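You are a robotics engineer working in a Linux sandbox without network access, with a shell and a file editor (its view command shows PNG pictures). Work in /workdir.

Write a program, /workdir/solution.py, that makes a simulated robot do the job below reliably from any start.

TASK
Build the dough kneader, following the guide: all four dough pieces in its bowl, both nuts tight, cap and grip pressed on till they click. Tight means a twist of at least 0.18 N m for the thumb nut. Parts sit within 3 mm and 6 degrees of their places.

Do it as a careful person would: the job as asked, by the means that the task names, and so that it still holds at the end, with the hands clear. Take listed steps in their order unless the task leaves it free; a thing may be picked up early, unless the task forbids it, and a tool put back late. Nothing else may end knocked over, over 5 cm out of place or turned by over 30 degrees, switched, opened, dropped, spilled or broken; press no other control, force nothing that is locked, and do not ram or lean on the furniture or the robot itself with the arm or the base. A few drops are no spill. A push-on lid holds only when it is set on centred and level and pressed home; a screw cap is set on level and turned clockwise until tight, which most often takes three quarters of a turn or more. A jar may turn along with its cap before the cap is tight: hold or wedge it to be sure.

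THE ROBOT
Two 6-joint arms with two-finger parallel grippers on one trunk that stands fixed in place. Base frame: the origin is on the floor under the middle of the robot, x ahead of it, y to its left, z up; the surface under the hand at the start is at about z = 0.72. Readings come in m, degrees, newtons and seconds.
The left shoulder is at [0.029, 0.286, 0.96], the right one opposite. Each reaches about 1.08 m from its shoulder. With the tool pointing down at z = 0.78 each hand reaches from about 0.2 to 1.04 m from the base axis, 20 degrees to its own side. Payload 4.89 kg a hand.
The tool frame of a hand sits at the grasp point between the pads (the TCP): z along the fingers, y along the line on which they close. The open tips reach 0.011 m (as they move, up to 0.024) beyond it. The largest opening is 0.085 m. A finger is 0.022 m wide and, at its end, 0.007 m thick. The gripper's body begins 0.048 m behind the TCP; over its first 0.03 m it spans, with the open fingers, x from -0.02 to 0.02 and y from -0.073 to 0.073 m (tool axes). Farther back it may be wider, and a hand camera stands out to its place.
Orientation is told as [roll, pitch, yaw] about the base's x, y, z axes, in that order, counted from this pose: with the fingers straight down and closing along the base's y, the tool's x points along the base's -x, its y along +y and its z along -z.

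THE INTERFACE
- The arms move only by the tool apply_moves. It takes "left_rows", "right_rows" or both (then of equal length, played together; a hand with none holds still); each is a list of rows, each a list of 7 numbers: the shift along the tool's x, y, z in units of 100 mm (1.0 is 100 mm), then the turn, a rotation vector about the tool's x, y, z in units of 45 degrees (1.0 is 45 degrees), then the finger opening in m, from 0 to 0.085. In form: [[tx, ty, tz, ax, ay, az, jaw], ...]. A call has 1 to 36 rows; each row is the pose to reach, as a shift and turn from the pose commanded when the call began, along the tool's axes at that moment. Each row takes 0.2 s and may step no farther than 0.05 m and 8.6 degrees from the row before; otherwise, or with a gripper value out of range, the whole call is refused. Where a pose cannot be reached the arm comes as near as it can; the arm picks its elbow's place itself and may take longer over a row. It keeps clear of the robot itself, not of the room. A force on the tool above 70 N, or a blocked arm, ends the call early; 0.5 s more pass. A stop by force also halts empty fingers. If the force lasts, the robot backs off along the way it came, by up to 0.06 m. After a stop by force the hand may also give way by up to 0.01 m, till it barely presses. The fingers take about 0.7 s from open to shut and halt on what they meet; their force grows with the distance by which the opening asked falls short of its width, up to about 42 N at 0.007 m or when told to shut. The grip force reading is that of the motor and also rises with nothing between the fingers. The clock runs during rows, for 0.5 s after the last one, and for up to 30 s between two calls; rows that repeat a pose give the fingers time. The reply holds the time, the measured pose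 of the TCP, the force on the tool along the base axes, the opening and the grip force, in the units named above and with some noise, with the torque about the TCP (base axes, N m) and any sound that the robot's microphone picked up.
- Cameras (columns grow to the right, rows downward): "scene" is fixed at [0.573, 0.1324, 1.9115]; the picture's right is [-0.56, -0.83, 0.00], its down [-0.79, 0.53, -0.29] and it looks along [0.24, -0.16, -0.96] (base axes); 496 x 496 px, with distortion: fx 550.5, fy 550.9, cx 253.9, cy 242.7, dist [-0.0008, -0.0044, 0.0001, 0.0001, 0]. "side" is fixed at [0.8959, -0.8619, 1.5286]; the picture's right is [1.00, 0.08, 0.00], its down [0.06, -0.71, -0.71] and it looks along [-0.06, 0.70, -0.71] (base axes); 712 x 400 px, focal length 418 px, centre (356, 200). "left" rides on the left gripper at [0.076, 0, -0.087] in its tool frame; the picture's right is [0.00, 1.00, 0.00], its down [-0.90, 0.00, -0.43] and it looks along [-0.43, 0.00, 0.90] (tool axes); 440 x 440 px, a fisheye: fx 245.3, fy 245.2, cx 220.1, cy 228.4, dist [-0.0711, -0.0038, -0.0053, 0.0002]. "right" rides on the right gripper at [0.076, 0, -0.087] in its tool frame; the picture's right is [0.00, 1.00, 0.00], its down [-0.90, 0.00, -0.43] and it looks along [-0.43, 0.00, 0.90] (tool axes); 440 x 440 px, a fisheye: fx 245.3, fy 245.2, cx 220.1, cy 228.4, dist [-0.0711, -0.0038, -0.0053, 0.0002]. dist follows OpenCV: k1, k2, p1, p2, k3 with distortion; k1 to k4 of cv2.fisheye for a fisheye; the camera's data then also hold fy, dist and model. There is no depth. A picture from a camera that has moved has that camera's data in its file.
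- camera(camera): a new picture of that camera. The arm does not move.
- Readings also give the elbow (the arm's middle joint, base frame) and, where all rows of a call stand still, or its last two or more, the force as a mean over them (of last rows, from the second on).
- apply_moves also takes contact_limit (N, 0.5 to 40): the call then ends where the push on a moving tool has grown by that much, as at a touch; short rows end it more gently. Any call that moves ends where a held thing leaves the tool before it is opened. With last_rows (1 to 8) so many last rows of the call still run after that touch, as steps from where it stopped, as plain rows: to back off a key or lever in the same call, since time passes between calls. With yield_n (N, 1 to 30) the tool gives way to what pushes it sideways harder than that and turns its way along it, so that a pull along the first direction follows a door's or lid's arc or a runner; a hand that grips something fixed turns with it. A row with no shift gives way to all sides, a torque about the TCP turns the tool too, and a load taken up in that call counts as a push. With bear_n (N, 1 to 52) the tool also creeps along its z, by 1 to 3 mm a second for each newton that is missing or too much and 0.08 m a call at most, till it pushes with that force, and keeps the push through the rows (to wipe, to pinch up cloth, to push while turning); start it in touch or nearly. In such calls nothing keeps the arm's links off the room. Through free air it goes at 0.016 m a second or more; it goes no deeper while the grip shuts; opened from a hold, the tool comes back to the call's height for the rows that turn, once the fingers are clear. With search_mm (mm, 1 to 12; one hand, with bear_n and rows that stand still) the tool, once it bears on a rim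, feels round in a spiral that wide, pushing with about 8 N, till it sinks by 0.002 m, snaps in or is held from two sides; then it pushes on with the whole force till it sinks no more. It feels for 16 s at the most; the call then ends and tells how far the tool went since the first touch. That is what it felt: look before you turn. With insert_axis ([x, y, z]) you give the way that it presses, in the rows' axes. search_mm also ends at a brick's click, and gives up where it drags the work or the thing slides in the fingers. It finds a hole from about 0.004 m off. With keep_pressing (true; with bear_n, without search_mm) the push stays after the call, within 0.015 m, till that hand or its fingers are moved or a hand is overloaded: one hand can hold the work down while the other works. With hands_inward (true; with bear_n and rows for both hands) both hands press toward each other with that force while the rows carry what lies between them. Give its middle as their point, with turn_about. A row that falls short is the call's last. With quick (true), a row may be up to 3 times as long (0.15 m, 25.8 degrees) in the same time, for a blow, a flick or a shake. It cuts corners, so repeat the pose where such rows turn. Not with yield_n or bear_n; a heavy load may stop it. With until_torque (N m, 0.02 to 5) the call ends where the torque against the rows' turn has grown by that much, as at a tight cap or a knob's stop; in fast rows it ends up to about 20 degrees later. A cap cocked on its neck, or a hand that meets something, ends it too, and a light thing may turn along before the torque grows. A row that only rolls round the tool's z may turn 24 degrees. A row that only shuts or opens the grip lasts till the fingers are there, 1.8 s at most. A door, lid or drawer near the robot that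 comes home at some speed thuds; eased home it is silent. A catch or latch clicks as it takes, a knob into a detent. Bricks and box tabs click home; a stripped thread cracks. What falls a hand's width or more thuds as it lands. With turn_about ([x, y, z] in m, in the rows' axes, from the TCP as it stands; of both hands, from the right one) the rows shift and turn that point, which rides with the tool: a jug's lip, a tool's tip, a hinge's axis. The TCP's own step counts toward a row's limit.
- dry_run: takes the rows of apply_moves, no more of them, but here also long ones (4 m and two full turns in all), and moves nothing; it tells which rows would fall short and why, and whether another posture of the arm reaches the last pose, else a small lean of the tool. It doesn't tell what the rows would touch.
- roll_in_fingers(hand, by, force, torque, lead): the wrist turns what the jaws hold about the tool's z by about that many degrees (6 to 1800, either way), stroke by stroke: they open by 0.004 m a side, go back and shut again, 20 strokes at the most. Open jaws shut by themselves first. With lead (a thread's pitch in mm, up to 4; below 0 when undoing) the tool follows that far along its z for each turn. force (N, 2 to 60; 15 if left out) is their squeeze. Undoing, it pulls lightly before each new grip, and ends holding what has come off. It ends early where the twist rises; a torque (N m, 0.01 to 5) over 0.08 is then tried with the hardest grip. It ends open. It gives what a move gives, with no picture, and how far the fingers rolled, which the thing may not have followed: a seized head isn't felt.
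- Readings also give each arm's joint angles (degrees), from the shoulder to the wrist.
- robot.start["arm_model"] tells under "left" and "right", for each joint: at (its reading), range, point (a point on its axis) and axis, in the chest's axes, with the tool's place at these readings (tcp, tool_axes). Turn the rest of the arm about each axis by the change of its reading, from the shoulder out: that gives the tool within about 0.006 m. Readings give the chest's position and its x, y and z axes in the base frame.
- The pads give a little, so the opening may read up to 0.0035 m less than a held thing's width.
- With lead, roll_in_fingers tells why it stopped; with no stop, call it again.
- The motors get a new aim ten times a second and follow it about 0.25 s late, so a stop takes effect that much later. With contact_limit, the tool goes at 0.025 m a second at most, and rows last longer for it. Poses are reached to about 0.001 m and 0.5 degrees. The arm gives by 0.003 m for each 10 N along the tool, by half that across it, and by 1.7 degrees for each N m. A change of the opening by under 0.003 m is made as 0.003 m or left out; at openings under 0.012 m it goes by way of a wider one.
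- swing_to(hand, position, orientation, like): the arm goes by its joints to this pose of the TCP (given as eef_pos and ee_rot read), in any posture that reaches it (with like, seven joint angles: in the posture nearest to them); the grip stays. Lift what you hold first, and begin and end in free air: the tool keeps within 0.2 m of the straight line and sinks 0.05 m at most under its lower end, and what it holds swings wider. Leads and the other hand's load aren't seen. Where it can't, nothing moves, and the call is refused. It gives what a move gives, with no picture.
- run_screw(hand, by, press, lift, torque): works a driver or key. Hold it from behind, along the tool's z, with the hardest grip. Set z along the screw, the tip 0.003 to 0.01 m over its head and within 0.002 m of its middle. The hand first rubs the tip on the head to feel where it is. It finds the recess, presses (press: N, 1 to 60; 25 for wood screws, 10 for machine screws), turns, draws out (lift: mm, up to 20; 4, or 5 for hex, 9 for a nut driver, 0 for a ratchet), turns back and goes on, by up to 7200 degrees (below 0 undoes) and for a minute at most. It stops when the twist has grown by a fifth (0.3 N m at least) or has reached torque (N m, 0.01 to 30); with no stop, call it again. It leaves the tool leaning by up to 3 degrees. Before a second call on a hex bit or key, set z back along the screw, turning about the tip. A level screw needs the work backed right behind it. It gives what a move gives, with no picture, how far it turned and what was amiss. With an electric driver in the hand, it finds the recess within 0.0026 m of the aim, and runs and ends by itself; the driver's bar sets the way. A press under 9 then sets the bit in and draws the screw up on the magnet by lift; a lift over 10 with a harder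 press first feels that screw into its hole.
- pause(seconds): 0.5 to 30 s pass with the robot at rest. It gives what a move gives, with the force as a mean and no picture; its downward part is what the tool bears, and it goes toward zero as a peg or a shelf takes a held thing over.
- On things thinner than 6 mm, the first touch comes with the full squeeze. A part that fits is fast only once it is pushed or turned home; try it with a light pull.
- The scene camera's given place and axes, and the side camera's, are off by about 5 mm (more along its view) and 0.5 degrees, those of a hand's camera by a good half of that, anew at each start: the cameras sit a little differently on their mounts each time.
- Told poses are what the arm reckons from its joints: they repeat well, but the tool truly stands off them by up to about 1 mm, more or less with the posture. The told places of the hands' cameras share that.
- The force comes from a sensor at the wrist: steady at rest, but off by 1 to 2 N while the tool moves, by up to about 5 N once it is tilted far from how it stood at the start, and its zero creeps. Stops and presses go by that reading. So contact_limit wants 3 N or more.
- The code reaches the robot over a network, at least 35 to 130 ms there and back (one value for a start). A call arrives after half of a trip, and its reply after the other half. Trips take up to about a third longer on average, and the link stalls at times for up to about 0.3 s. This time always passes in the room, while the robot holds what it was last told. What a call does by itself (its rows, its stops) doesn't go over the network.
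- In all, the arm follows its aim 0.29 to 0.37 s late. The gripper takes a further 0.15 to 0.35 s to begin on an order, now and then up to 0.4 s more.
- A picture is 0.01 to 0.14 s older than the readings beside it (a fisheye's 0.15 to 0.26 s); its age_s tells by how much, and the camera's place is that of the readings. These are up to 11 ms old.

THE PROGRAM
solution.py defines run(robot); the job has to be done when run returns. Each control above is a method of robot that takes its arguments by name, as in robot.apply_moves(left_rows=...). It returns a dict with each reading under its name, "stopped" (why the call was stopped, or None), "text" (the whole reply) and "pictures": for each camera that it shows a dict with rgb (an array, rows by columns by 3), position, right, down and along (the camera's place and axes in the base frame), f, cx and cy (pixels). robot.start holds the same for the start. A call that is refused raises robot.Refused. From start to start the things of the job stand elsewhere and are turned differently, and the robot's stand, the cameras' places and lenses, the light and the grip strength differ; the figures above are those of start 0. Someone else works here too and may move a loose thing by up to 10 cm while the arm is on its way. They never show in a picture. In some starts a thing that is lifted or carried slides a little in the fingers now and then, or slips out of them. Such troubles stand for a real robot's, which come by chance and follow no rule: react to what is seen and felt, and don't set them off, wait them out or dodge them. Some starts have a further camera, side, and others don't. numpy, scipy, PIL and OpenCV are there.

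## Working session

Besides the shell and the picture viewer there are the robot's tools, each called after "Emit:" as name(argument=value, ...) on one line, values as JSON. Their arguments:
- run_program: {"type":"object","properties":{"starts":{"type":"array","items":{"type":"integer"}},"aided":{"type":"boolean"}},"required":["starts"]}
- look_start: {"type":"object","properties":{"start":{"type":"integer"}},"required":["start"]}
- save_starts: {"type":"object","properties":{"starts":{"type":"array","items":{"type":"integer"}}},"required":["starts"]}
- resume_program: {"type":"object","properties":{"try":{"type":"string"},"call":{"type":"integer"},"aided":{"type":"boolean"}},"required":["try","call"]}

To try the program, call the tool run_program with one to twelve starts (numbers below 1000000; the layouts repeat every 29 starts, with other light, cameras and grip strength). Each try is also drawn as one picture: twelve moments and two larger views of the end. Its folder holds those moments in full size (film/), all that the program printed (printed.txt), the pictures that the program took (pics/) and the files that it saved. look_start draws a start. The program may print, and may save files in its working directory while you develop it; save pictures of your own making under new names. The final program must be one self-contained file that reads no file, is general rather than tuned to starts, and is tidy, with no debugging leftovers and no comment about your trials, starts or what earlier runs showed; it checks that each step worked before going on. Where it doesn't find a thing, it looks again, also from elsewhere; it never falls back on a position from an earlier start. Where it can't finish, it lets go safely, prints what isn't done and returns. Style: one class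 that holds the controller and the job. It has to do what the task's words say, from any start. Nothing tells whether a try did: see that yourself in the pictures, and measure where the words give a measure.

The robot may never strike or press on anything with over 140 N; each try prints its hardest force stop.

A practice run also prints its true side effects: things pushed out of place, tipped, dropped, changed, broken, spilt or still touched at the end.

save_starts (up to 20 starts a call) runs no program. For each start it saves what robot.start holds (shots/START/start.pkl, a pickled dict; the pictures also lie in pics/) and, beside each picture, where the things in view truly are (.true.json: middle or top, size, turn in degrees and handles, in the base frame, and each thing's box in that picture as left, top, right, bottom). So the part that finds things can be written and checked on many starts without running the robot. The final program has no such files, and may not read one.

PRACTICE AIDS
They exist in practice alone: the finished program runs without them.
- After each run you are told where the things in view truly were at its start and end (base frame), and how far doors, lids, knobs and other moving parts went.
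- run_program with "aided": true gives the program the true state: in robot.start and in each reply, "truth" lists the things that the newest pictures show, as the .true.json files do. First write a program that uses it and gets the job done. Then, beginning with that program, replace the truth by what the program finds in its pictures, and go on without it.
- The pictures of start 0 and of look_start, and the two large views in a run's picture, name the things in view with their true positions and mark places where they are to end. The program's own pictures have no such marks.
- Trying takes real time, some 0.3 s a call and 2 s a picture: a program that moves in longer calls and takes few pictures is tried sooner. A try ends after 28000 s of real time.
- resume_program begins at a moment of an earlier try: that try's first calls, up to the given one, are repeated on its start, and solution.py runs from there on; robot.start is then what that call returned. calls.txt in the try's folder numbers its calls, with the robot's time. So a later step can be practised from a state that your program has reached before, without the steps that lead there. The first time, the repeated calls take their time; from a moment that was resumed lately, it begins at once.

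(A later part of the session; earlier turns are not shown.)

```bash
cd /workdir && cat src/d_find.py src/d_plan.py
```

```text
# ---------------------------------------------------------------- finding parts

# How each part may rest (turns about its x and then its y), and after how many degrees it looks the same.
RESTS = {
    "base": [(0, 0, 180)], "bowl": [(0, 0, 0)], "dough": [(0, 0, 0)], "bar": [(0, 0, 180), (90, 0, 180)],
    "paddle": [(0, 0, 180), (96, 0, 360)],
    "crank": [(0, 0, 360), (90, 0, 360), (-90, 0, 360), (180, -16, 360), (0, -90, 360)],
    "nut": [(0, 0, 0), (180, 0, 0), (90, 0, 360), (48, 0, 360)],
    "bush": [(0, 0, 0), (180, 0, 0), (90, 0, 360), (60, 0, 360)],
    "cap": [(0, 0, 0), (180, 0, 0), (90, 0, 360)],
    "grip": [(0, 0, 0), (180, 0, 0), (86, 0, 360)],
}
# The logarithms of brightness, red to green and green to blue against the board, and how much they vary.
COLOURS = {
    "base": ((-0.25, 0.85, 0), (0.5, 0.35, 0.2)), "bar": ((-0.25, 0.85, 0), (0.5, 0.35, 0.2)),
    "bowl": ((0, 0, 0), (0.6, 0.2, 0.2)), "paddle": ((0.05, 0.03, 0), (0.5, 0.15, 0.15)),
    "crank": ((0.2, 0, -0.05), (0.5, 0.12, 0.15)), "dough": ((0.35, 0.02, 0), (0.25, 0.1, 0.15)),
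    "nut": ((-1.05, 0.02, -0.07), (0.35, 0.12, 0.15)), "bush": ((-0.4, 0.23, 0.95), (0.6, 0.15, 0.35)),
    "cap": ((-0.35, 0.95, 0), (0.4, 0.3, 0.2)), "grip": ((0, 0.23, 0.33), (0.35, 0.15, 0.16)),
}
ROUND = ("bowl", "nut", "bush", "cap", "grip")
LAYER = 4 * MM


def resting(kind, about_x, about_y, yaw):
    """The part's pose at rest on a floor at z = 0, with its middle over the origin."""
    axes = turn(Z, yaw) @ turn(Y, about_y) @ turn(X, about_x)
    middle = carry(axes, SHAPES[kind].centre)
    return shift(-middle[0], -middle[1], -carry(axes, SHAPES[kind].points)[:, 2].min()) @ axes


def rest_poses(kind):
    step = min(np.degrees(6 * MM / SHAPES[kind].radius), 20)
    return [resting(kind, about_x, about_y, yaw) for about_x, about_y, period in RESTS[kind]
            for yaw in np.linspace(0, period, int(period / step) or 1, endpoint=False)]


def settled(thing, placed):
    """The thing's pose, upright where it stands nearly so on the floor, and a round one with its x level."""
    pose = thing.pose
    if thing.kind == "dough" or (not placed and thing.shape.radius < 0.03 and lean(pose) < 4):
        pose = aligned(pose, Z)
    if thing.kind in ROUND and 4 < lean(pose) < 176:
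        pose = pose @ turn(Z, heading(pose[2, :2]) - 90)
    return frame(centre(thing) - carry(pose, thing.shape.centre)) @ pose


def board_colour(board, view):
    points = carry(board.pose, lattice(*(np.linspace(-0.45, 0.45, 40) * size for size in BOARD_SIZE[:2]), [BOARD_SIZE[2]])[:, :, 0])
    pixels = project(view, points)
    colours = sample(view.image, pixels)[in_picture(view, pixels)] + 3
    colours = colours[colours[:, 0] < 1.4 * colours[:, 2]]
    return np.median(colours, 0) if len(colours) > 20 else np.array([150, 150, 140], np.float32)


def make_mosaic(board, views, low, high):
    """The views laid over a window of the map, from which colours and edges at any height are read."""
    first, last = map_cells(np.array(low)), map_cells(np.array(high))
    window = np.s_[first[0]:last[0] + 1, first[1]:last[1] + 1]
    floor = cv2.GaussianBlur(FLOOR, (0, 0), 4)[window]
    mosaic = SimpleNamespace(board=board, views=views, window=window, layers={},
                             floor=np.dstack([map_points()[window], floor]))
    total, weights = 0, 1e-6
    for view in views:
        colour, weight = laid_flat(mosaic, view, 12 * MM)
        total, weights = total + weight[..., None] * (colour + 3) / board_colour(board, view), weights + weight
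    red, green, blue = np.moveaxis(np.log(total / weights[..., None] + 0.01), -1, 0)
    mosaic.colour = np.dstack([np.log((np.exp(red) + np.exp(green) + np.exp(blue)) / 3), red - green, green - blue])
    return mosaic


def laid_flat(mosaic, view, height):
    """The view's colours at this height over the mosaic's floor, and how well it sees each place."""
    rows, columns = mosaic.floor.shape[:2]
    coarse = cv2.resize(mosaic.floor, (columns // 3, rows // 3), interpolation=cv2.INTER_LINEAR)
    points = carry(mosaic.board.pose, coarse + height * Z)
    pixels = project(view, points)
    weight = in_picture(view, pixels) * np.clip(unit(camera_pose(view)[:3, 3] - points)[..., 2] - 0.55, 0, 0.3)
    pixels, weight = (cv2.resize(grid.astype(np.float32), (columns, rows)) for grid in (pixels, weight))
    return sample(view.image, pixels), weight


def edge_layer(mosaic, level):
    """Edges on which the views agree at this level, as cosine and sine of twice their direction."""
    if level not in mosaic.layers:
        total, weights = 0, 0.05
        for view in mosaic.views:
            colour, weight = laid_flat(mosaic, view, level * LAYER)
            colour = cv2.log(cv2.GaussianBlur(colour, (0, 0), 0.7) + 30)
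            by_x, by_y = (cv2.Sobel(colour, -1, *order, scale=1 / 8) for order in ((0, 1), (1, 0)))
            xx, yy, xy = (cv2.transform(a * b, np.ones((1, 3))) for a, b in ((by_x, by_x), (by_y, by_y), (by_x, by_y)))
            total = total + np.stack([xx - yy, 2 * xy]) * (weight / (xx + yy + 0.06 ** 2))
            weights = weights + weight
        mosaic.layers[level] = np.pad(total / weights, ((0, 0), (80, 80), (80, 80)))
    return mosaic.layers[level]


def edge_response(mosaic, kind, rest):
    """At each place of the mosaic, how well the edges suit the part resting so, on all of its sides."""
    model = make_thing(kind, rest)
    shown = outline(model, 3.0 * Z)
    points, spans = carry(rest, model.shape.points[shown]), model.shape.spans[shown] @ rest[:3, :3].T
    order = np.argsort(np.arctan2(points[:, 1], points[:, 0]))
    lengths = np.cumsum((np.hypot(*spans.T[:2]) * (points[:, 2] < 0.09))[order])
    sectors = order[np.searchsorted(lengths, (np.arange(60) + 0.5) / 60 * lengths[-1])].reshape(6, -1)
    rows, columns = mosaic.floor.shape[:2]
    responses = np.zeros((len(sectors), rows, columns), np.float32)
    for picks, response in zip(sectors, responses):
        for point, span in zip(points[picks], spans[picks]):
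            row, column = np.rint(point[:2] / CELL).astype(int) + 80
            layer = edge_layer(mosaic, round(point[2] / LAYER))[:, row:row + rows, column:column + columns]
            twice = 2 * np.arctan2(span[1], span[0])
            for channel, factor in zip(layer, (-np.cos(twice), -np.sin(twice))):
                cv2.scaleAdd(channel, factor / len(picks), response, response)
    return (responses.mean(0) + responses.min(0)) / 2


def colour_likeness(mosaic, kind):
    mean, spread = COLOURS[kind]
    likeness = np.exp(-0.5 * np.sum(((mosaic.colour - mean) / spread) ** 2, -1)).astype(np.float32)
    return cv2.GaussianBlur(likeness, (0, 0), min(0.25 * SHAPES[kind].radius / CELL, 8))


def best_fit(guesses, views, others):
    """The guess that fits best: all get a rough fit, and the better ones a fine one."""
    guesses = sorted((fit(guess, views, (5, 3), others) for guess in guesses), key=lambda guess: -guess.score)
    return max((fit(guess, views, (2, 1), others) for guess in guesses[:5]), key=lambda guess: guess.score)


def search(mosaic, kind, known, places=4, tries=7):
    """The likeliest finds of a kind of part apart from the known things, best first, each with its rating."""
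    board = mosaic.board
    taken = make_relief(board, BARE_GROUND - FLOOR, known).near[mosaic.window] > 0.008
    likeness = colour_likeness(mosaic, kind)
    rests = rest_poses(kind)
    responses = np.array([edge_response(mosaic, kind, rest).astype(np.float16) for rest in rests])
    rating = responses.max(0).astype(np.float32) * (0.25 + likeness) * ~taken
    finds = []
    for _ in range(places):
        peak = np.unravel_index(rating.argmax(), rating.shape)
        if rating[peak] <= 0:
            break
        apart = np.linalg.norm(mosaic.floor - mosaic.floor[peak], axis=-1)
        nearby, spots, guesses = responses[:, apart < 4 * CELL], mosaic.floor[apart < 4 * CELL], []
        for k in np.argsort(-nearby.max(1)):
            pose = board.pose @ frame(spots[nearby[k].argmax()]) @ rests[k]
            if len(guesses) < tries and all(np.trace(pose[:3, :3].T @ other.pose[:3, :3]) < 2.55 for other in guesses):
                guesses.append(make_thing(kind, pose))
        views = sorted((view for view in mosaic.views if in_sight(guesses[0], view)),
                       key=lambda view: np.linalg.norm(camera_pose(view)[:3, 3] - centre(guesses[0])))[:5]
        if views:
            finds.append(best_fit(guesses, views, known))
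            finds[-1].rating = finds[-1].match * (0.25 + likeness[peak])
        rating[apart < 0.022] = 0
    finds.sort(key=lambda find: -find.rating)
    return [find for k, find in enumerate(finds)
            if all(np.linalg.norm(centre(find) - centre(better)) > 0.015 for better in finds[:k])]


# ---------------------------------------------------------------- grasps and paths

# Where each part is pinched (mm): the width between the pads, and the stretch of its height that they may touch.
PINCHES = {
    "bowl": (4, 54, 83), "paddle": (14, 85, 113), "dough": (38, 6, 28), "bar": (40, 0, 12), "nut": (27.5, 5, 18),
    "bush": (33.5, 11, 21), "crank": (26, 0, 14), "cap": (21.6, 0, 11.7), "grip": (26, 24, 40),
}
BOWL_WALL = shift(0, 60.2 * MM, 0) @ turn(X, -16)
PAD_HALF_WIDTH, FINGER_PLAY, LEAST_GAP = 11 * MM, 12 * MM, 0.8 * MM
MOST_TILT = 50
RUNG = 0.02


def pinch_width(kind):
    return PINCHES[kind][0] * MM


@functools.cache
def grasps(kind):
    """All ways to pinch a part: tool poses in its frame, their slants against its axis, and how poorly they hold."""
    width, low, high = np.array(PINCHES[kind]) * MM
    tip, touched, gripper = fingertip(width), np.arange(low, high, MM)[:, None] * Z, hand_points(width + FINGER_PLAY)
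    wall = BOWL_WALL if kind == "bowl" else np.eye(4)
    sides = [turn(Z, yaw) @ wall for yaw in range(0, 360, 180 if kind in ("bar", "crank") else 15)]
    found = []
    for slant, part, depth in itertools.product(np.arange(-180, 180, 7.5), (0.25, 0.5, 0.75, 0.95), (3, 6, 10, 14)):
        pose = shift(0, 0, low + part * (high - low)) @ turn(Y, slant) @ TOOL_DOWN @ shift(0, 0, depth * MM - tip)
        x, _, z = carry(inverse(pose), touched).T
        covered = np.clip(np.minimum(tip - z, PAD_HALF_WIDTH - abs(x)) / (3 * MM), 0, 1).sum()
        if covered > 2 and not inside(SHAPES[kind].solids, carry(wall @ pose, gripper)).any():
            found += [(side @ pose, abs(slant), 12 / covered + 0.01 * depth) for side in sides]
    return tuple(np.array(column) for column in zip(*found))


def working_room(kind):
    """Points of the room that the gripper takes as it comes up to a part, pinches it and draws back."""
    points = hand_points(pinch_width(kind), pinch_width(kind) + FINGER_PLAY)
    return np.concatenate([points, points[::2] - 0.015 * Z, points[1::2] - 0.03 * Z])


def standoff(kind, grasp):
    """How far the tool draws back from a grasp till its fingers are clear of the part."""
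    x, y, z = carry(inverse(grasp), SHAPES[kind].cloud).T
    between = (abs(x) < 0.02) & (abs(y) < pinch_width(kind) / 2 + 0.02)
    return fingertip(pinch_width(kind)) - z[between].min() + 0.008


def tip_height(tools, kind):
    """The height of the fingertips' lowest corner, for each tool pose."""
    width, (x, y, z, height) = pinch_width(kind), np.moveaxis(tools[..., 2, :], -1, 0)
    return height + z * fingertip(width) - abs(x) * PAD_HALF_WIDTH - abs(y) * ((width + FINGER_PLAY) / 2 + 8 * MM)


def awkwardness(hand, tools, rise=0.04):
    """A cost for each tool pose. It is infinite unless the arm can also draw back and rise from there."""
    tilt = angle_between(tools[..., :3, 2], -Z)
    cost, upright = np.full(tilt.shape, np.inf), tilt < MOST_TILT
    joints = arm_joints(hand, np.stack([tools[upright], tools[upright] @ shift(0, 0, -0.04), shift(0, 0, rise) @ tools[upright]]))
    stretch = np.maximum(25 - joints[..., 2].min(0), 0) / 12
    cost[upright] = np.where(
        within_limits(joints).all(0), (tilt[upright] / 25) ** 2 + (joints[0, :, 5] / 170) ** 2 + stretch, np.inf)
    return cost


def lift_needed(hand, tool, points, relief):
    return max(0, LEAST_GAP - arm_clearance(hand, arm_joints(hand, tool), points, relief, relief.near))


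def choose_transfer(hand, part, relief, goals, goal_costs=0, most_slant=180, most_gap=0, rise=0.04):
    """The best grasp of the part and the pose to let it go in, or None. That pose may hang a gap over its goal."""
    poses, slants, costs = grasps(part.kind)
    picks = part.pose @ poses
    costs = costs + awkwardness(hand, picks)
    usable = np.isfinite(costs) & (slants <= most_slant) & (tip_height(picks, part.kind) > lowest(part) + LEAST_GAP)
    poses, picks, places = poses[usable], picks[usable], goals @ poses[usable, None]
    floors = np.array([lowest(make_thing(part.kind, goal)) for goal in goals])
    gaps = np.maximum(floors + LEAST_GAP - tip_height(places, part.kind), 0)
    totals = costs[usable, None] + goal_costs + awkwardness(hand, places, rise) + np.where(gaps > most_gap, np.inf, gaps / (2 * MM))
    room, lifts = working_room(part.kind), {}

    def lift(tool):
        key = np.rint(tool * 1e4).astype(int).tobytes()
        if key not in lifts:
            lifts[key] = lift_needed(hand, tool, room, relief) if len(lifts) < 4000 else np.inf
        return lifts[key]

    order = np.argsort(totals, None)[:np.isfinite(totals).sum()]
    for g, p in zip(*np.unravel_index(order, totals.shape)):
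        if lift(picks[g]) == 0 and lift(places[g, p]) <= most_gap:
            return SimpleNamespace(grasp=poses[g], goal=shift(0, 0, lift(places[g, p])) @ goals[p], index=p)
    return None


def free_spots(relief, part, giver, taker, count=3):
    """Level places with room round them, where one hand can put the part down for the other, or for itself."""
    def room_from(cells):
        return cv2.distanceTransform((~cells).astype(np.uint8), cv2.DIST_L2, 5) * CELL

    local = np.dstack([map_points(), FLOOR])
    points = carry(relief.board.pose, local)
    level = room_from(widened(FLOOR, CELL) != -widened(-FLOOR, CELL)) > part.shape.radius + 0.02
    room = room_from(relief.exact > FLOOR + MM) - part.shape.radius
    usable = level & (room > 0.02) & (local[..., 0] > -0.3) & (local[..., 0] < 0.15) & (abs(local[..., 1]) < 0.42)
    usable &= (reach_to(taker, points) < np.minimum(reach_to(OTHER[taker], points) - 0.03, 0.84)) & (reach_to(taker, points) > 0.5)
    merit = np.minimum(room, 0.13) + 3 * FLOOR - 0.3 * np.maximum(reach_to(giver, points) - 0.72, 0)
    spots = []
    while usable.any() and len(spots) < count:
        spots.append(points[usable][merit[usable].argmax()])
        usable &= np.linalg.norm(points - spots[-1], axis=-1) > 0.08
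    return spots


def ladder(hand, joints):
    """The joints that bring the tool higher, rung by rung, and as much nearer to the shoulder as that takes."""
    tool, rungs = arm_pose(hand, joints)[0], [joints]
    inward = unit(flat(arm_side(hand)[1] - tool[:3, 3]))
    for height in np.arange(1, 15) * RUNG:
        higher = arm_joints(hand, np.array([frame(height * Z + nearer * inward) @ tool for nearer in np.arange(0, 0.2, 0.004)]))
        higher[:, 5] = np.clip(higher[:, 5] + 360 * np.rint((joints[5] - higher[:, 5]) / 360), *JOINT_LIMITS[:, 5])
        rungs += list(higher[within_limits(higher)][:1])
    return rungs


def sweep(hand, start, goal):
    """Joint angles from the start to the goal, in steps that fit a row."""
    count = int(np.abs(goal - start).max() / 8) + 1
    while True:
        path = np.linspace(start, goal, count + 1)
        poses = [arm_pose(hand, joints)[0] for joints in path]
        steps = [inverse(a) @ b for a, b in zip(poses, poses[1:])]
        excess = max(max(np.linalg.norm(s[:3, 3]) / 0.045, np.linalg.norm(rotation_vector(s)) / 8) for s in steps)
        if excess <= 1:
            return list(path[1:])
        count = int(count * excess) + 1


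def route(hand, start, end, points, relief):
    """Tool poses that lead up, across, and as far down over the end as keeps a wide berth; None if there are none."""
    def clearance(joints):
        return arm_clearance(hand, joints, points, relief, relief.far)

    sides = []
    for joints in (start, end):
        rungs = ladder(hand, joints)
        free = next((k for k, rung in enumerate(rungs) if clearance(rung) > -MM), len(rungs) - 1)
        sides.append((rungs, free, carry(arm_pose(hand, rungs[free])[0], points)[:, 2].min()))
    (ups, _, _), (downs, last, _) = sides
    for level in min(side[2] for side in sides) + np.arange(20) * RUNG:
        up, over = (min(free + max(0, round((level - height) / RUNG)), len(rungs) - 1) for rungs, free, height in sides)
        if all(clearance(joints) > -2 * MM for joints in sweep(hand, ups[up], downs[over])):
            stops = ups[:up + 1] + [ups[up]] * (up > 0) + [downs[over]] * (over > last) + downs[last:over + 1][::-1]
            return [arm_pose(hand, joints)[0] for a, b in zip(stops, stops[1:]) for joints in sweep(hand, a, b)]
    return None


def viewpoints(hand, target, distance, points, relief, slants):
    """Free tool poses whose camera sees the target from this far, at these slants against the vertical."""
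    found, aim = [], CAMERA_PITCH - 6
    sight = carry(turn(Y, -aim), Z)
    for azimuth, slant in itertools.product(range(-180, 180, 15), slants):
        tool = frame(target) @ turn(Z, azimuth) @ turn(Y, aim - slant) @ TOOL_DOWN @ frame(-distance * sight - CAMERA_PLACE)
        joints = arm_joints(hand, tool)
        if within_limits(joints) and arm_clearance(hand, joints, points, relief, relief.far) > 0:
            found.append(SimpleNamespace(azimuth=azimuth, sight=tool[:3, :3] @ sight, tool=tool, joints=joints))
    return found
```

```bash
cd /workdir && sed -n 1,330p src/e_ctl.py
```

```text
# ---------------------------------------------------------------- the controller and the job

WIDE_OPEN = 0.085
GUIDE_ORDER = ("bowl", "paddle", "dough", "bar", "nut", "bush", "crank", "cap", "grip")
SEARCH_ORDER = ("base", "bowl", "bar", "paddle", *["dough"] * 4, "crank", "nut", "nut", "bush", "cap", "grip")
WORK_AREA = (-0.36, -0.58), (0.27, 0.58)
LEAST_MATCH = 0.36
NUT_TORQUE = 0.26


def seating(parent, height, entry, slack, slant):
    return SimpleNamespace(parent=parent, height=height * MM, entry=entry * MM, slack=slack * MM, slant=slant)


# The part that centres each part; in mm, its seat's height over the base's foot, from how much higher it is
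# led in and how much higher it may rest before it is made fast; and how far off its axis the tool may point.
SEATINGS = {
    "bowl": seating("base", 20, 8, 3, 30), "paddle": seating("bowl", 24, 16, 3, 30),
    "bar": seating("base", 114, 46, 3, 15), "nut": seating("base", 126, 12, 9.5, 0),
    "bush": seating("bar", 115, 45, 3, 15), "crank": seating("bush", 136.6, 24, 3, 15),
    "cap": seating("bush", 152.5, 8, 4, 15), "grip": seating("crank", 151, 21, 6, 15),
}
FASTENED = ("nut", "cap", "grip")


class Setback(Exception):
    """A step went wrong in a way that calls for a new look and another try."""


class KneaderBuilder:
    def __init__(self, robot):
        self.robot = robot
        self.readings = dict(robot.start)
        self.opening = {hand: WIDE_OPEN for hand in HANDS}
        self.mounts = {hand: make_mount() for hand in HANDS}
        self.parked = set()
        self.active = HANDS[0]
        self.board = None
        self.ground = WARY_GROUND
        self.things = []
        self.held = None
        self.in_hand = np.eye(4)
        self.grip_force = 0.0
        self.clicked = False

    # ------------------------------------------------------------ readings and plain moves

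    def call(self, control, **arguments):
        try:
            reply = getattr(self.robot, control)(**arguments)
        except self.robot.Refused as refusal:
            raise Setback(f"{control} was refused: {refusal}") from refusal
        self.readings.update(reply)
        sounds = " ".join(line for line in reply["text"].splitlines() if line.startswith("heard"))
        self.clicked |= "snap" in sounds or "click" in sounds
        return reply

    def tool(self, hand):
        axes = Rotation.from_euler("xyz", self.readings[hand + "_ee_rot"], degrees=True).as_matrix()
        return frame(self.readings[hand + "_eef_pos"], axes) @ TOOL_DOWN

    def joints(self, hand):
        return np.delete(self.readings[hand + "_joint angles"], 2)

    def width(self, hand):
        return self.readings[hand + "_gripper_width"]

    def finger_force(self, hand):
        return self.readings[hand + "_finger_force"]

    def follow(self, hand, poses, **options):
        """Takes the tool through these poses. Returns why it was stopped, if it was."""
        for first in range(0, len(poses), 36):
            steps = inverse(self.tool(hand)) @ np.array(poses[first:first + 36])
            rows = [[*(step[:3, 3] / 0.1), *(rotation_vector(step) / 45), self.opening[hand]] for step in steps]
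            stopped = self.call("apply_moves", **{hand + "_rows": np.round(rows, 5).tolist()}, **options)["stopped"]
            if self.held and not self.holding(hand):
                self.held.pose, self.held.lost, self.held = self.tool(hand) @ self.in_hand, True, None
                raise Setback("the part slipped out of the fingers")
            if stopped:
                return stopped
        return None

    def line(self, hand, goal, step=0.02, **options):
        start = self.tool(hand)
        way, swing = goal[:3, 3] - start[:3, 3], rotation_vector(inverse(start) @ goal)
        count = int(max(np.linalg.norm(way) / step, np.linalg.norm(swing) / 5)) + 1
        poses = [frame(k / count * way) @ start @ turn(swing, k / count) for k in range(1, count + 1)]
        return self.follow(hand, poses + [goal], **options)

    def ease(self, hand, goal, step=5 * MM, limit=5):
        """A slow move that is to meet nothing."""
        if self.line(hand, goal, step, contact_limit=limit):
            raise Setback("something is in the hand's way")

    def stand(self, hand, rows, **options):
        return self.follow(hand, [self.tool(hand)] * rows, **options)

    def set_fingers(self, hand, opening):
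        self.opening[hand] = float(opening)
        self.stand(hand, 4)

    def holding(self, hand):
        if self.held.kind == "dough":
            return self.finger_force(hand) > 0.4 * self.grip_force
        return abs(self.width(hand) - pinch_width(self.held.kind)) < 3.2 * MM

    def picture(self, hand):
        picture = self.call("camera", camera=hand)["pictures"][hand]
        return make_view(picture, self.tool(hand), self.width(hand), self.mounts[hand])

    # ------------------------------------------------------------ travel

    def parts(self, kind):
        return [thing for thing in self.things if thing.kind == kind]

    def part(self, kind):
        return self.parts(kind)[0]

    def others(self, *left_out):
        return [thing for thing in self.things
                if not thing.lost and not any(thing is other for other in (self.held, *left_out))]

    def relief(self, *left_out):
        """What stands about. As long as a tall part's place is not known, it may stand anywhere."""
        found = {thing.kind for thing in self.things if not thing.lost}
        ground = self.ground if {"base", "bowl", "paddle"} <= found else np.maximum(self.ground, 0.15)
        return make_relief(self.board, ground, self.others(*left_out))

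    def bulk(self, hand):
        """Points of the gripper and of what it holds, in the tool's frame."""
        if self.held:
            return np.concatenate([hand_points(self.width(hand)), carry(self.in_hand, self.held.shape.cloud[::3])])
        return hand_points(self.width(hand), self.opening[hand])

    def cross(self, hand, goal):
        poses = route(hand, self.joints(hand), arm_joints(hand, goal), self.bulk(hand), self.relief())
        if poses is None:
            raise Setback("there is no free way for the arm")
        for first in range(0, len(poses), 20):
            stopped = self.follow(hand, poses[first:first + 20] + poses[-1:] * 2 * (first + 20 >= len(poses)))
            if stopped:
                raise Setback(stopped)

    def park(self, hand):
        if hand not in self.parked:
            self.opening[hand] = WIDE_OPEN
            self.cross(hand, shift(0.45, -0.52 * arm_side(hand)[0], 1.05) @ TOOL_DOWN)
            self.parked.add(hand)

    def travel(self, hand, goal):
        """Takes the tool over whatever stands in the way to the goal, or to the nearest free air above it."""
        self.park(OTHER[hand])
        self.parked.discard(hand)
        self.active = hand
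        self.cross(hand, goal)

    # ------------------------------------------------------------ looking

    def close_views(self, hand, thing, count=3):
        """Pictures of a thing from near by, and from as different sides as the arm can reach."""
        self.opening[hand] = WIDE_OPEN
        target, relief, rest = centre(thing), self.relief(), self.relief(thing)
        choices = []
        for farther in (0, 0.04, 0.08, 0.14):
            distance = 0.15 + 1.1 * thing.shape.radius + farther
            for choice in viewpoints(hand, target, distance, self.bulk(hand), relief, (15, 30, 45)):
                ray = target - np.arange(thing.shape.radius, distance, 0.004)[:, None] * choice.sight
                choice.flaw = 200 * farther + 100 * (headroom(rest, rest.near, ray) < 0)
                choice.flaw += 0.04 * np.abs(choice.joints - self.joints(hand)).max()
                choices.append(choice)
            if sum(choice.flaw < 100 for choice in choices) > 40:
                break
        if not choices:
            raise Setback("there is no place to look from")
        chosen = [min(choices, key=lambda choice: choice.flaw + abs(angle_between(choice.sight, -Z) - 40) / 3)]
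        while len(chosen) < count:
            chosen.append(max(choices, key=lambda choice: min(
                55, *(angle_between(choice.sight, other.sight) for other in chosen)) - choice.flaw))
        chosen.sort(key=lambda choice: choice.joints[5])
        if abs(chosen[-1].joints[5] - self.joints(hand)[5]) < abs(chosen[0].joints[5] - self.joints(hand)[5]):
            chosen.reverse()
        views = []
        for choice in chosen:
            self.travel(hand, choice.tool)
            views.append(self.picture(hand))
        return views

    def high_views(self, stops):
        """Pictures from above of places on the board's map, given as (x, y, the side to look from)."""
        views, relief = [], self.relief()
        for hand in (OTHER[self.active], self.active):
            for x, y, side in stops:
                target, azimuth = carry(self.board.pose, np.array([x, y, 0])), heading(self.board.pose[:3, 0]) + side
                if nearer_hand(target) == hand:
                    self.opening[hand] = WIDE_OPEN
                    choices = viewpoints(hand, target, 0.31, self.bulk(hand), relief, (15, 25, 35, 45))
                    if choices:
                        best = max(choices, key=lambda c: np.cos(np.radians(c.azimuth - azimuth)) - 1.5 * c.sight[2])
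                        self.travel(hand, best.tool)
                        views.append(self.picture(hand))
        return views

    def survey(self, twist=0):
        """Pictures of the whole work area, each place from two sides."""
        stops = []
        for column, y in enumerate(np.linspace(0.42, -0.42, 5)):
            way = 1 if column % 2 else -1
            stops += [(x, y, side * way + twist) for x, side in ((0.08, 45), (0.08, -45), (-0.18, -90), (-0.18, 120))[::way]]
        return self.high_views(stops)

    def find_parts(self):
        """Finds the board, calibrates the hands' cameras on it, and finds the parts."""
        self.board = find_board([
            make_view(picture, self.tool(name), self.width(name)) if name in HANDS else make_view(picture)
            for name, picture in self.readings["pictures"].items()])
        views, level = self.survey(), np.eye(6)[:, [0, 1, 5]]
        fit(self.board, views, (12, 8, 5), freedom=level)
        for mount in self.mounts.values():
            own = [view for view in views if view.mount is mount]
            if own:
                calibrate(make_thing("board", self.board.pose), own, (8, 5, 3, 2, 1.5, 1))
        fit(self.board, views, (3, 2, 1), freedom=level)
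        mosaic = make_mosaic(self.board, views, *WORK_AREA)
        for kind, group in itertools.groupby(SEARCH_ORDER):
            count = len(list(group))
            finds = search(mosaic, kind, self.others(), count + 3)[:count]
            self.things += finds + [make_thing(kind, self.board.pose) for _ in range(count - len(finds))]
            for thing in self.parts(kind):
                thing.lost = thing.match == 0

    def follow_assembly(self, hand, views):
        """Measures the base anew, as this hand sees it, and then the parts that others are centred on."""
        base = self.part("base")
        before, placed = base.pose, [thing for thing in self.others(base) if thing.placed]
        seen = fit(make_thing("base", before), views, (5, 3, 2, 1), self.others(base), give=(0.003, 0.005))
        if seen.match < LEAST_MATCH:
            base.lost = True
            raise Setback("the base is not where it was")
        base.pose, base.hand = seen.pose, hand
        for thing in placed:
            thing.pose = base.pose @ inverse(before) @ thing.pose
        for thing in placed:
            if thing.kind in ("bowl", "paddle", "bar", "bush", "crank"):
                seen = fit(make_thing(thing.kind, thing.pose), views, (3, 2, 1), self.others(thing), give=(0.001, 0.03))
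                if seen.match > LEAST_MATCH:
                    thing.pose = seen.pose

    def inspect(self, hand, thing):
        """Measures a thing from near by. Tells whether it is there."""
        views = self.close_views(hand, thing)
        if thing.placed:
            self.follow_assembly(hand, views)
        guesses, others = [thing.pose], self.others(thing)
        if thing.shape.radius < 0.03 and not thing.placed:
            guesses += [frame(centre(thing) - carry(rest, thing.shape.centre)) @ rest for rest in rest_poses(thing.kind)]
        seen = best_fit([make_thing(thing.kind, pose) for pose in guesses], views, others)
        twins = [other for other in others if other.kind == thing.kind]
        if seen.match < LEAST_MATCH or any(np.linalg.norm(centre(seen) - centre(twin)) < 0.012 for twin in twins):
            return False
        if seen.match > 0.45 and thing.kind != "dough" and not thing.placed:
            calibrate(seen, views, (1.5, 1), others)
        thing.pose, thing.match, thing.hand = settled(seen, thing.placed), seen.match, hand
        return True

    def locate(self, thing):
        """Measures a thing where it should be, else looks round that place, and then everywhere."""
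        if not thing.lost and self.inspect(thing.hand if thing.placed else nearer_hand(centre(thing)), thing):
            return
        thing.lost, thing.placed = True, False
        x, y = np.clip(carry(inverse(self.board.pose), centre(thing))[:2], (-0.25, -0.47), (0.12, 0.47))
        around = [(x + 0.05 * np.cos(np.radians(a)), y + 0.05 * np.sin(np.radians(a)), a) for a in (-135, -45, 45, 135)]
        for twist in (None, 25, -50):
            if twist is None:
                mosaic = make_mosaic(self.board, self.high_views(around), (x - 0.17, y - 0.17), (x + 0.17, y + 0.17))
            else:
                mosaic = make_mosaic(self.board, self.survey(twist), *WORK_AREA)
            for find in search(mosaic, thing.kind, self.others(), 6)[:3]:
                thing.pose, thing.lost = find.pose, False
                if find.rating > 0.25 and self.inspect(nearer_hand(centre(thing)), thing):
                    return
                thing.lost = True
        raise LookupError(f"the {thing.kind} is not to be found")

    def glance(self, hand, part):
        """A last look before the grasp, to see that the part still lies there."""
        level = np.eye(6)[:, [0, 1, 5]]
        seen = fit(make_thing(part.kind, part.pose), [self.picture(hand)], (5, 3, 2, 1), self.others(part), level)
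        if seen.match < 0.3 or np.linalg.norm(centre(seen) - centre(part)) > 3.5 * MM:
            raise Setback(f"the {part.kind} has moved")

    def check_hold(self, hand):
        """Sees how the part now sits between the pads."""
        view, tool = self.picture(hand), self.tool(hand)
        sliding = np.kron(np.eye(2), tool[:3, :3])[:, [0, 2, 4]]
        seen = fit(make_thing(self.held.kind, tool @ self.in_hand), [view], (8, 5, 3, 2, 1), freedom=sliding)
        change = inverse(tool @ self.in_hand) @ seen.pose
        slid = np.linalg.norm(carry(change, seen.shape.centre) - seen.shape.centre) > 2.5 * MM or lean(change) > 4
        if slid and seen.match > LEAST_MATCH:
            self.in_hand = inverse(tool) @ seen.pose

    # ------------------------------------------------------------ where the parts belong

    def seats(self, part):
        """The poses in which the part sits in its place."""
        base, rule = self.part("base").pose, SEATINGS[part.kind]
        parent = inverse(base) @ self.part(rule.parent).pose
        spots, yaws = [parent[:3, 3]], range(0, 360, 15)
        if part.kind == "nut":
            taken = [carry(inverse(base), centre(nut))[0] for nut in self.others(part) if nut.kind == "nut" and nut.placed]
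            spots = [x * MM * X for x in (-POST_X, POST_X) if not any(x * other > 0 for other in taken)]
        elif part.kind == "grip":
            spots = [carry(parent, np.array([CRANK_PIN_X, 0, 30]) * MM)]
        elif part.kind in ("paddle", "bar"):
            yaws = (0, 180)
        elif part.kind == "crank":
            blades = heading((inverse(base) @ self.part("paddle").pose)[:3, 0])
            yaws = (blades, blades + 180)
        return np.array([base @ shift(x, y, rule.height) @ turn(Z, yaw) for x, y, _ in spots for yaw in yaws])

    def misfit(self, part, pose):
        """By how much a pose of the part lies beside its seat and above it, and leans or is turned against it."""
        errors = [inverse(seat) @ pose for seat in self.seats(part)]
        error = min(errors, key=lambda e: np.linalg.norm(e[:3, 3]) + 1e-4 * np.linalg.norm(rotation_vector(e)))
        turned = abs(heading(error[:3, 0])) if part.kind in ("paddle", "bar") else 0
        return np.hypot(*error[:2, 3]), error[2, 3], max(lean(error), turned)

    def in_place(self, part):
```

```bash
cd /workdir && sed -n 330,620p src/e_ctl.py
```

```text
    def in_place(self, part):
        if part.kind == "dough":
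            x, y, z = carry(inverse(self.part("bowl").pose), centre(part))
            return np.hypot(x, y) < 0.06 and 0 < z < 0.06
        beside, above, askew = self.misfit(part, part.pose)
        return beside < 2.6 * MM and abs(above) < SEATINGS[part.kind].slack and askew < (5 if part.kind in ("paddle", "bar") else 10)

    def plan_fitting(self, hand, part, relief):
        """A grasp that brings the part straight to its place, or None."""
        if part.kind == "dough":
            return self.plan_dough(hand, part, relief)
        seats, rule = self.seats(part), SEATINGS[part.kind]
        pins = (seats @ [CRANK_PIN_X * MM, 0, 0, 1])[:, :3]
        costs = 30 * reach_to(hand, pins) if part.kind == "crank" else 0
        return choose_transfer(hand, part, relief, seats, costs, rule.slant, rise=rule.entry + 0.012)

    def plan_dough(self, hand, dough, relief):
        """A grasp of the dough, and the lowest pose to let it go in over a free quarter of the bowl."""
        transfer = choose_transfer(hand, dough, relief, dough.pose[None], most_gap=np.inf)
        if not transfer:
            return None
        paddle = aligned(self.part("paddle").pose, Z)
        there = [centre(other) for other in self.others(dough) if other.kind == "dough" and other.placed]
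        quarters = [paddle @ turn(Z, yaw) @ shift(0.04, 0, 0.017) for yaw in (45, 135, 225, 315)]
        quarters.sort(key=lambda quarter: -min([1] + [np.linalg.norm(quarter[:3, 3] - other) for other in there]))
        leans = [turn(Z, way) @ turn(Y, tilt) @ turn(Z, yaw) for tilt in (0, 10, 20, 30)
                 for way in ((-60, -30, 0, 30, 60) if tilt else (0,)) for yaw in range(0, 360, 15)]
        pinched = frame(-carry(inverse(transfer.grasp), dough.shape.centre))
        tools = np.array([quarter @ swing @ TOOL_DOWN @ pinched for quarter in quarters[:4 - len(there)] for swing in leans])
        room = working_room("dough")
        lifts = np.array([LEAST_GAP - headroom(relief, relief.near, carry(tool, room)) for tool in tools]).clip(0)
        tools[:, 2, 3] += lifts
        costs = awkwardness(hand, tools, 0.08) + np.where(lifts > 0.045, np.inf, lifts / (4 * MM))
        if np.isinf(costs.min()):
            return None
        transfer.goal = tools[costs.argmin()] @ inverse(transfer.grasp)
        return transfer

    def plan_staging(self, hand, part, relief):
        """A grasp that brings the part to a free spot near the hand that is to fit it, upright if that can be."""
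        spots = free_spots(relief, part, hand, nearer_hand(centre(self.part("base"))))
        rests = [resting(part.kind, 0, 0, 0)]
        if part.shape.radius < 0.03 and part.kind != "dough":
            rests.append(resting(part.kind, 86 if part.kind == "grip" else 90, 0, 0))
        rests.append(frame(-flat(centre(part)) - lowest(part) * Z) @ part.pose)
        for rest in rests if spots else ():
            goals = np.array([frame(spot) @ turn(Z, yaw) @ rest for spot in spots for yaw in range(0, 360, 15)])
            transfer = choose_transfer(hand, part, relief, goals, np.repeat(np.arange(len(spots)), 24), most_gap=5 * MM)
            if transfer:
                return transfer
        return None

    # ------------------------------------------------------------ handling

    def pick(self, hand, part, grasp):
        width, goal = pinch_width(part.kind), part.pose @ grasp
        self.opening[hand] = width + FINGER_PLAY
        before = goal @ shift(0, 0, -standoff(part.kind, grasp))
        self.travel(hand, before)
        self.glance(hand, part)
        self.ease(hand, before)
        self.ease(hand, goal @ shift(0, 0, -2 * MM), 4 * MM)
        self.line(hand, goal, MM, contact_limit=3)
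        if part.kind == "dough":
            self.squeeze_softly(hand)
        else:
            self.set_fingers(hand, 0)
        self.in_hand, self.grip_force = inverse(self.tool(hand)) @ part.pose, self.finger_force(hand)
        self.in_hand[1, 3] = inverse(grasp)[1, 3]
        self.held, part.placed = part, False
        if not self.holding(hand) or self.grip_force < 2:
            self.held = None
            self.set_fingers(hand, width + FINGER_PLAY)
            self.line(hand, before, 0.01)
            raise Setback(f"the fingers missed the {part.kind}")
        self.ease(hand, shift(0, 0, 0.015) @ self.tool(hand), limit=20)

    def squeeze_softly(self, hand):
        for opening in (38, 35, 32, 29, 26):
            self.set_fingers(hand, opening * MM)
            if self.finger_force(hand) > 3:
                break

    def tool_for(self, pose):
        return pose @ inverse(self.in_hand)

    def let_go(self, hand, placed):
        part, self.held = self.held, None
        part.pose, part.placed, part.hand = self.tool(hand) @ self.in_hand, placed, hand
        self.set_fingers(hand, pinch_width(part.kind) + FINGER_PLAY)
        self.line(hand, self.tool(hand) @ shift(0, 0, -min(standoff(part.kind, inverse(self.in_hand)), 0.035)), 0.007)

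    def set_down(self, hand, goal, placed=False):
        self.travel(hand, self.tool_for(shift(0, 0, 0.02) @ goal))
        self.check_hold(hand)
        self.ease(hand, self.tool_for(shift(0, 0, 0.02) @ goal))
        if not self.line(hand, self.tool_for(shift(0, 0, 4 * MM) @ goal), 3 * MM, contact_limit=4):
            self.line(hand, self.tool_for(goal), MM, contact_limit=3)
        self.let_go(hand, placed)

    def bear_down(self, hand, force, **options):
        axis = self.tool(hand)[:3, :3].T @ -self.part("base").pose[:3, 2]
        self.stand(hand, 12, bear_n=force, insert_axis=np.round(axis, 4).tolist(), **options)

    def insert(self, hand, seat):
        """Lowers the held part onto its seat, and feels for the way in where it stops short."""
        part, rule = self.held, SEATINGS[self.held.kind]

        def over(height):
            return self.tool_for(seat @ shift(0, 0, height))

        def short():
            return (inverse(seat) @ self.tool(hand) @ self.in_hand)[2, 3] > rule.slack

        self.travel(hand, over(rule.entry + 0.012))
        self.check_hold(hand)
        self.ease(hand, over(rule.entry + 0.01))
        self.ease(hand, over(rule.entry + 0.004), 3 * MM)
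        self.clicked = False
        self.line(hand, over(-3 * MM), 1.5 * MM, contact_limit=4)
        for _ in range(3):
            if short():
                self.bear_down(hand, 8, search_mm=4)
        if short():
            self.line(hand, over(rule.entry + 0.01), 4 * MM, contact_limit=15)
            raise Setback(f"the {part.kind} does not go onto its seat")
        if part.kind == "nut":
            self.held, part.placed, part.hand = None, True, hand
            self.tighten(hand, part, seat)
            return
        if part.kind in FASTENED and not self.clicked:
            self.bear_down(hand, 26)
        part.fast = self.clicked
        self.relieve(hand)
        self.let_go(hand, placed=True)

    def relieve(self, hand):
        """Takes the push off whatever the tool bears on."""
        push = self.readings[hand + "_ft_force"][2]
        if push > 4:
            self.line(hand, shift(0, 0, (push - 2) * 0.3 * MM) @ self.tool(hand), MM)

    def tighten(self, hand, nut, seat):
        """Turns the nut between the fingers till it takes the torque."""
        for _ in range(5):
            stopped = self.call("roll_in_fingers", hand=hand, by=720, lead=1.25, torque=NUT_TORQUE)["stopped"]
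            nut.fast = "torque" in (stopped or "")
            nut.pose = self.tool(hand) @ self.in_hand
            if stopped or (inverse(seat) @ nut.pose)[2, 3] < -1.5 * MM:
                break
        self.set_fingers(hand, pinch_width("nut") + FINGER_PLAY)
        self.line(hand, self.tool(hand) @ shift(0, 0, -0.025), 0.007)

    def fasten(self, hand, part):
        """Makes a part fast that rests on its seat: grips the nut again, or presses with the shut fingers."""
        seat = frame(part.pose[:3, 3], self.part("base").pose[:3, :3])
        self.opening[hand] = pinch_width("nut") + FINGER_PLAY if part.kind == "nut" else 0.0
        tips = 5 * MM if part.kind == "nut" else part.shape.cloud[:, 2].max() + 2 * MM
        grasp = shift(0, 0, tips + fingertip(self.opening[hand])) @ TOOL_DOWN
        tools = np.array([seat @ turn(Z, yaw) @ grasp for yaw in range(0, 360, 15)])
        goal = tools[awkwardness(hand, tools, 0.02).argmin()]
        self.travel(hand, goal @ shift(0, 0, -0.02))
        self.ease(hand, goal @ shift(0, 0, -0.02))
        self.ease(hand, goal, 3 * MM)
        if part.kind == "nut":
            self.in_hand = inverse(grasp)
            self.tighten(hand, part, self.seats(part)[0])
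            return
        self.clicked = False
        self.line(hand, goal @ shift(0, 0, 6 * MM), MM, contact_limit=4)
        for force in (30, 42, 52):
            if not self.clicked:
                self.bear_down(hand, force)
        part.fast = self.clicked
        self.line(hand, self.tool(hand) @ shift(0, 0, -0.035), 0.005)

    def recover(self):
        """After a setback, puts down what the hand still holds, or lifts the empty hand off."""
        hand = self.active
        if self.held:
            part = self.held
            part.pose = self.tool(hand) @ self.in_hand
            spots = free_spots(self.relief(), part, hand, hand)
            hanging = frame(-flat(centre(part)) - lowest(part) * Z) @ part.pose
            goals = np.array([frame(spot) @ turn(Z, yaw) @ hanging for spot in spots for yaw in range(0, 360, 15)])
            relief, room = self.relief(), working_room(part.kind)
            tools = self.tool_for(goals)
            costs = awkwardness(hand, tools) + [1000 * lift_needed(hand, tool, room, relief) for tool in tools]
            self.set_down(hand, goals[costs.argmin()])

    # ------------------------------------------------------------ the steps of the guide

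    def nuts_within_reach(self, hand, base, margin):
        posts = [base @ shift(x * MM, 0, 0.18) @ TOOL_DOWN for x in (-POST_X, POST_X)]
        outer = [frame(margin * unit(flat(post[:3, 3] - arm_side(hand)[1]))) @ post for post in posts]
        return bool(np.all(arm_joints(hand, np.array(outer))[:, 2] > JOINT_LIMITS[0, 2]))

    def set_up_base(self):
        """Draws the base nearer by its ring if an upright hand could not reach both studs. Tells whether it can."""
        base = self.part("base")
        self.locate(base)
        hand = base.hand
        if self.nuts_within_reach(hand, base.pose, 0.012):
            return True
        relief = self.relief(base)
        plate = carry(base.pose, base.shape.cloud[base.shape.cloud[:, 2] < 0.02][::7])
        pulls = []
        for way in (turn(Z, yaw)[:3, 0] for yaw in range(0, 360, 10)):
            for length in np.arange(0.01, 0.2, 0.005):
                if self.nuts_within_reach(hand, frame(length * way) @ base.pose, 0.028):
                    swept = carry(relief.to_board, plate + np.linspace(0, length + 0.01, 5)[:, None, None] * way)
                    crowded = np.any(relief.near[map_cells(swept)] > BOARD_SIZE[2] + MM)
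                    pulls.append((length + crowded, length, way))
                    break
        _, length, way = min(pulls, key=lambda pull: pull[0])
        self.opening[hand] = 0.0
        relief, points = self.relief(), hand_points(0)
        hook = aligned(frame(carry(base.pose, 0.021 * Z) + 0.047 * way) @ turn(Z, heading(way)), base.pose[:3, 2])
        tools = np.array([hook @ turn(Y, -tilt) @ turn(Z, yaw) @ TOOL_DOWN @ shift(0, 0, -fingertip(0))
                          for tilt in (0, 8, 16) for yaw in (0, 90, 180, 270)])
        lifts = np.array([lift_needed(hand, tool, points, relief) for tool in tools])
        best = np.argmin(awkwardness(hand, tools) + lifts / MM)
        tool = shift(0, 0, lifts[best]) @ tools[best]
        self.travel(hand, tool)
        self.ease(hand, shift(0, 0, 0.012) @ tool)
        self.ease(hand, tool, 2 * MM)
        start = self.tool(hand)
        self.line(hand, frame((length + 0.012) * hook[:3, 0]) @ start, 4 * MM, contact_limit=40)
        drawn = max(0, (self.tool(hand) - start)[:3, 3] @ way - 0.01)
        self.line(hand, frame(-0.012 * way) @ self.tool(hand), 4 * MM)
        base.pose = frame(drawn * way) @ base.pose
        return False

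    def advance(self, part):
        """Looks at the part and brings it one step nearer to its place. Tells whether it is done."""
        self.locate(part)
        hand, base = part.hand, self.part("base")
        if self.in_place(part):
            part.placed = True
            if part.kind not in FASTENED or part.fast:
                return True
            self.fasten(hand, part)
            return False
        for self.ground in (WARY_GROUND, BARE_GROUND):
            fitting = self.plan_fitting(hand, part, self.relief(part))
            if fitting and base.hand != hand:
                self.follow_assembly(hand, self.close_views(hand, base))
                fitting = self.plan_fitting(hand, part, self.relief(part))
            transfer = fitting or self.plan_staging(hand, part, self.relief(part))
            if transfer:
                break
        else:
            raise Setback(f"there is no way to take hold of the {part.kind}")
        self.pick(hand, part, transfer.grasp)
        if fitting and part.kind != "dough":
            self.insert(hand, transfer.goal)
        else:
            self.set_down(hand, transfer.goal, placed=bool(fitting))
        return False

    def persist(self, step, *arguments):
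        """Repeats a step till it tells that it is done."""
        trouble = "it does not come to an end"
        for _ in range(12):
            try:
                self.recover()
                if step(*arguments):
                    return
            except Setback as setback:
                trouble = setback
        raise Setback(trouble)

    def run(self):
        left = ["base", *GUIDE_ORDER]
        try:
            self.find_parts()
            self.persist(self.set_up_base)
            for kind in GUIDE_ORDER:
                left.pop(0)
                for part in self.parts(kind):
                    self.persist(self.advance, part)
            print("The kneader is built.")
        except (Setback, LookupError) as trouble:
            print(f"Not done: {', '.join(left)} ({trouble}).")
        for hand in (self.active, OTHER[self.active]):
            self.park(hand)


def run(robot):
    KneaderBuilder(robot).run()
```

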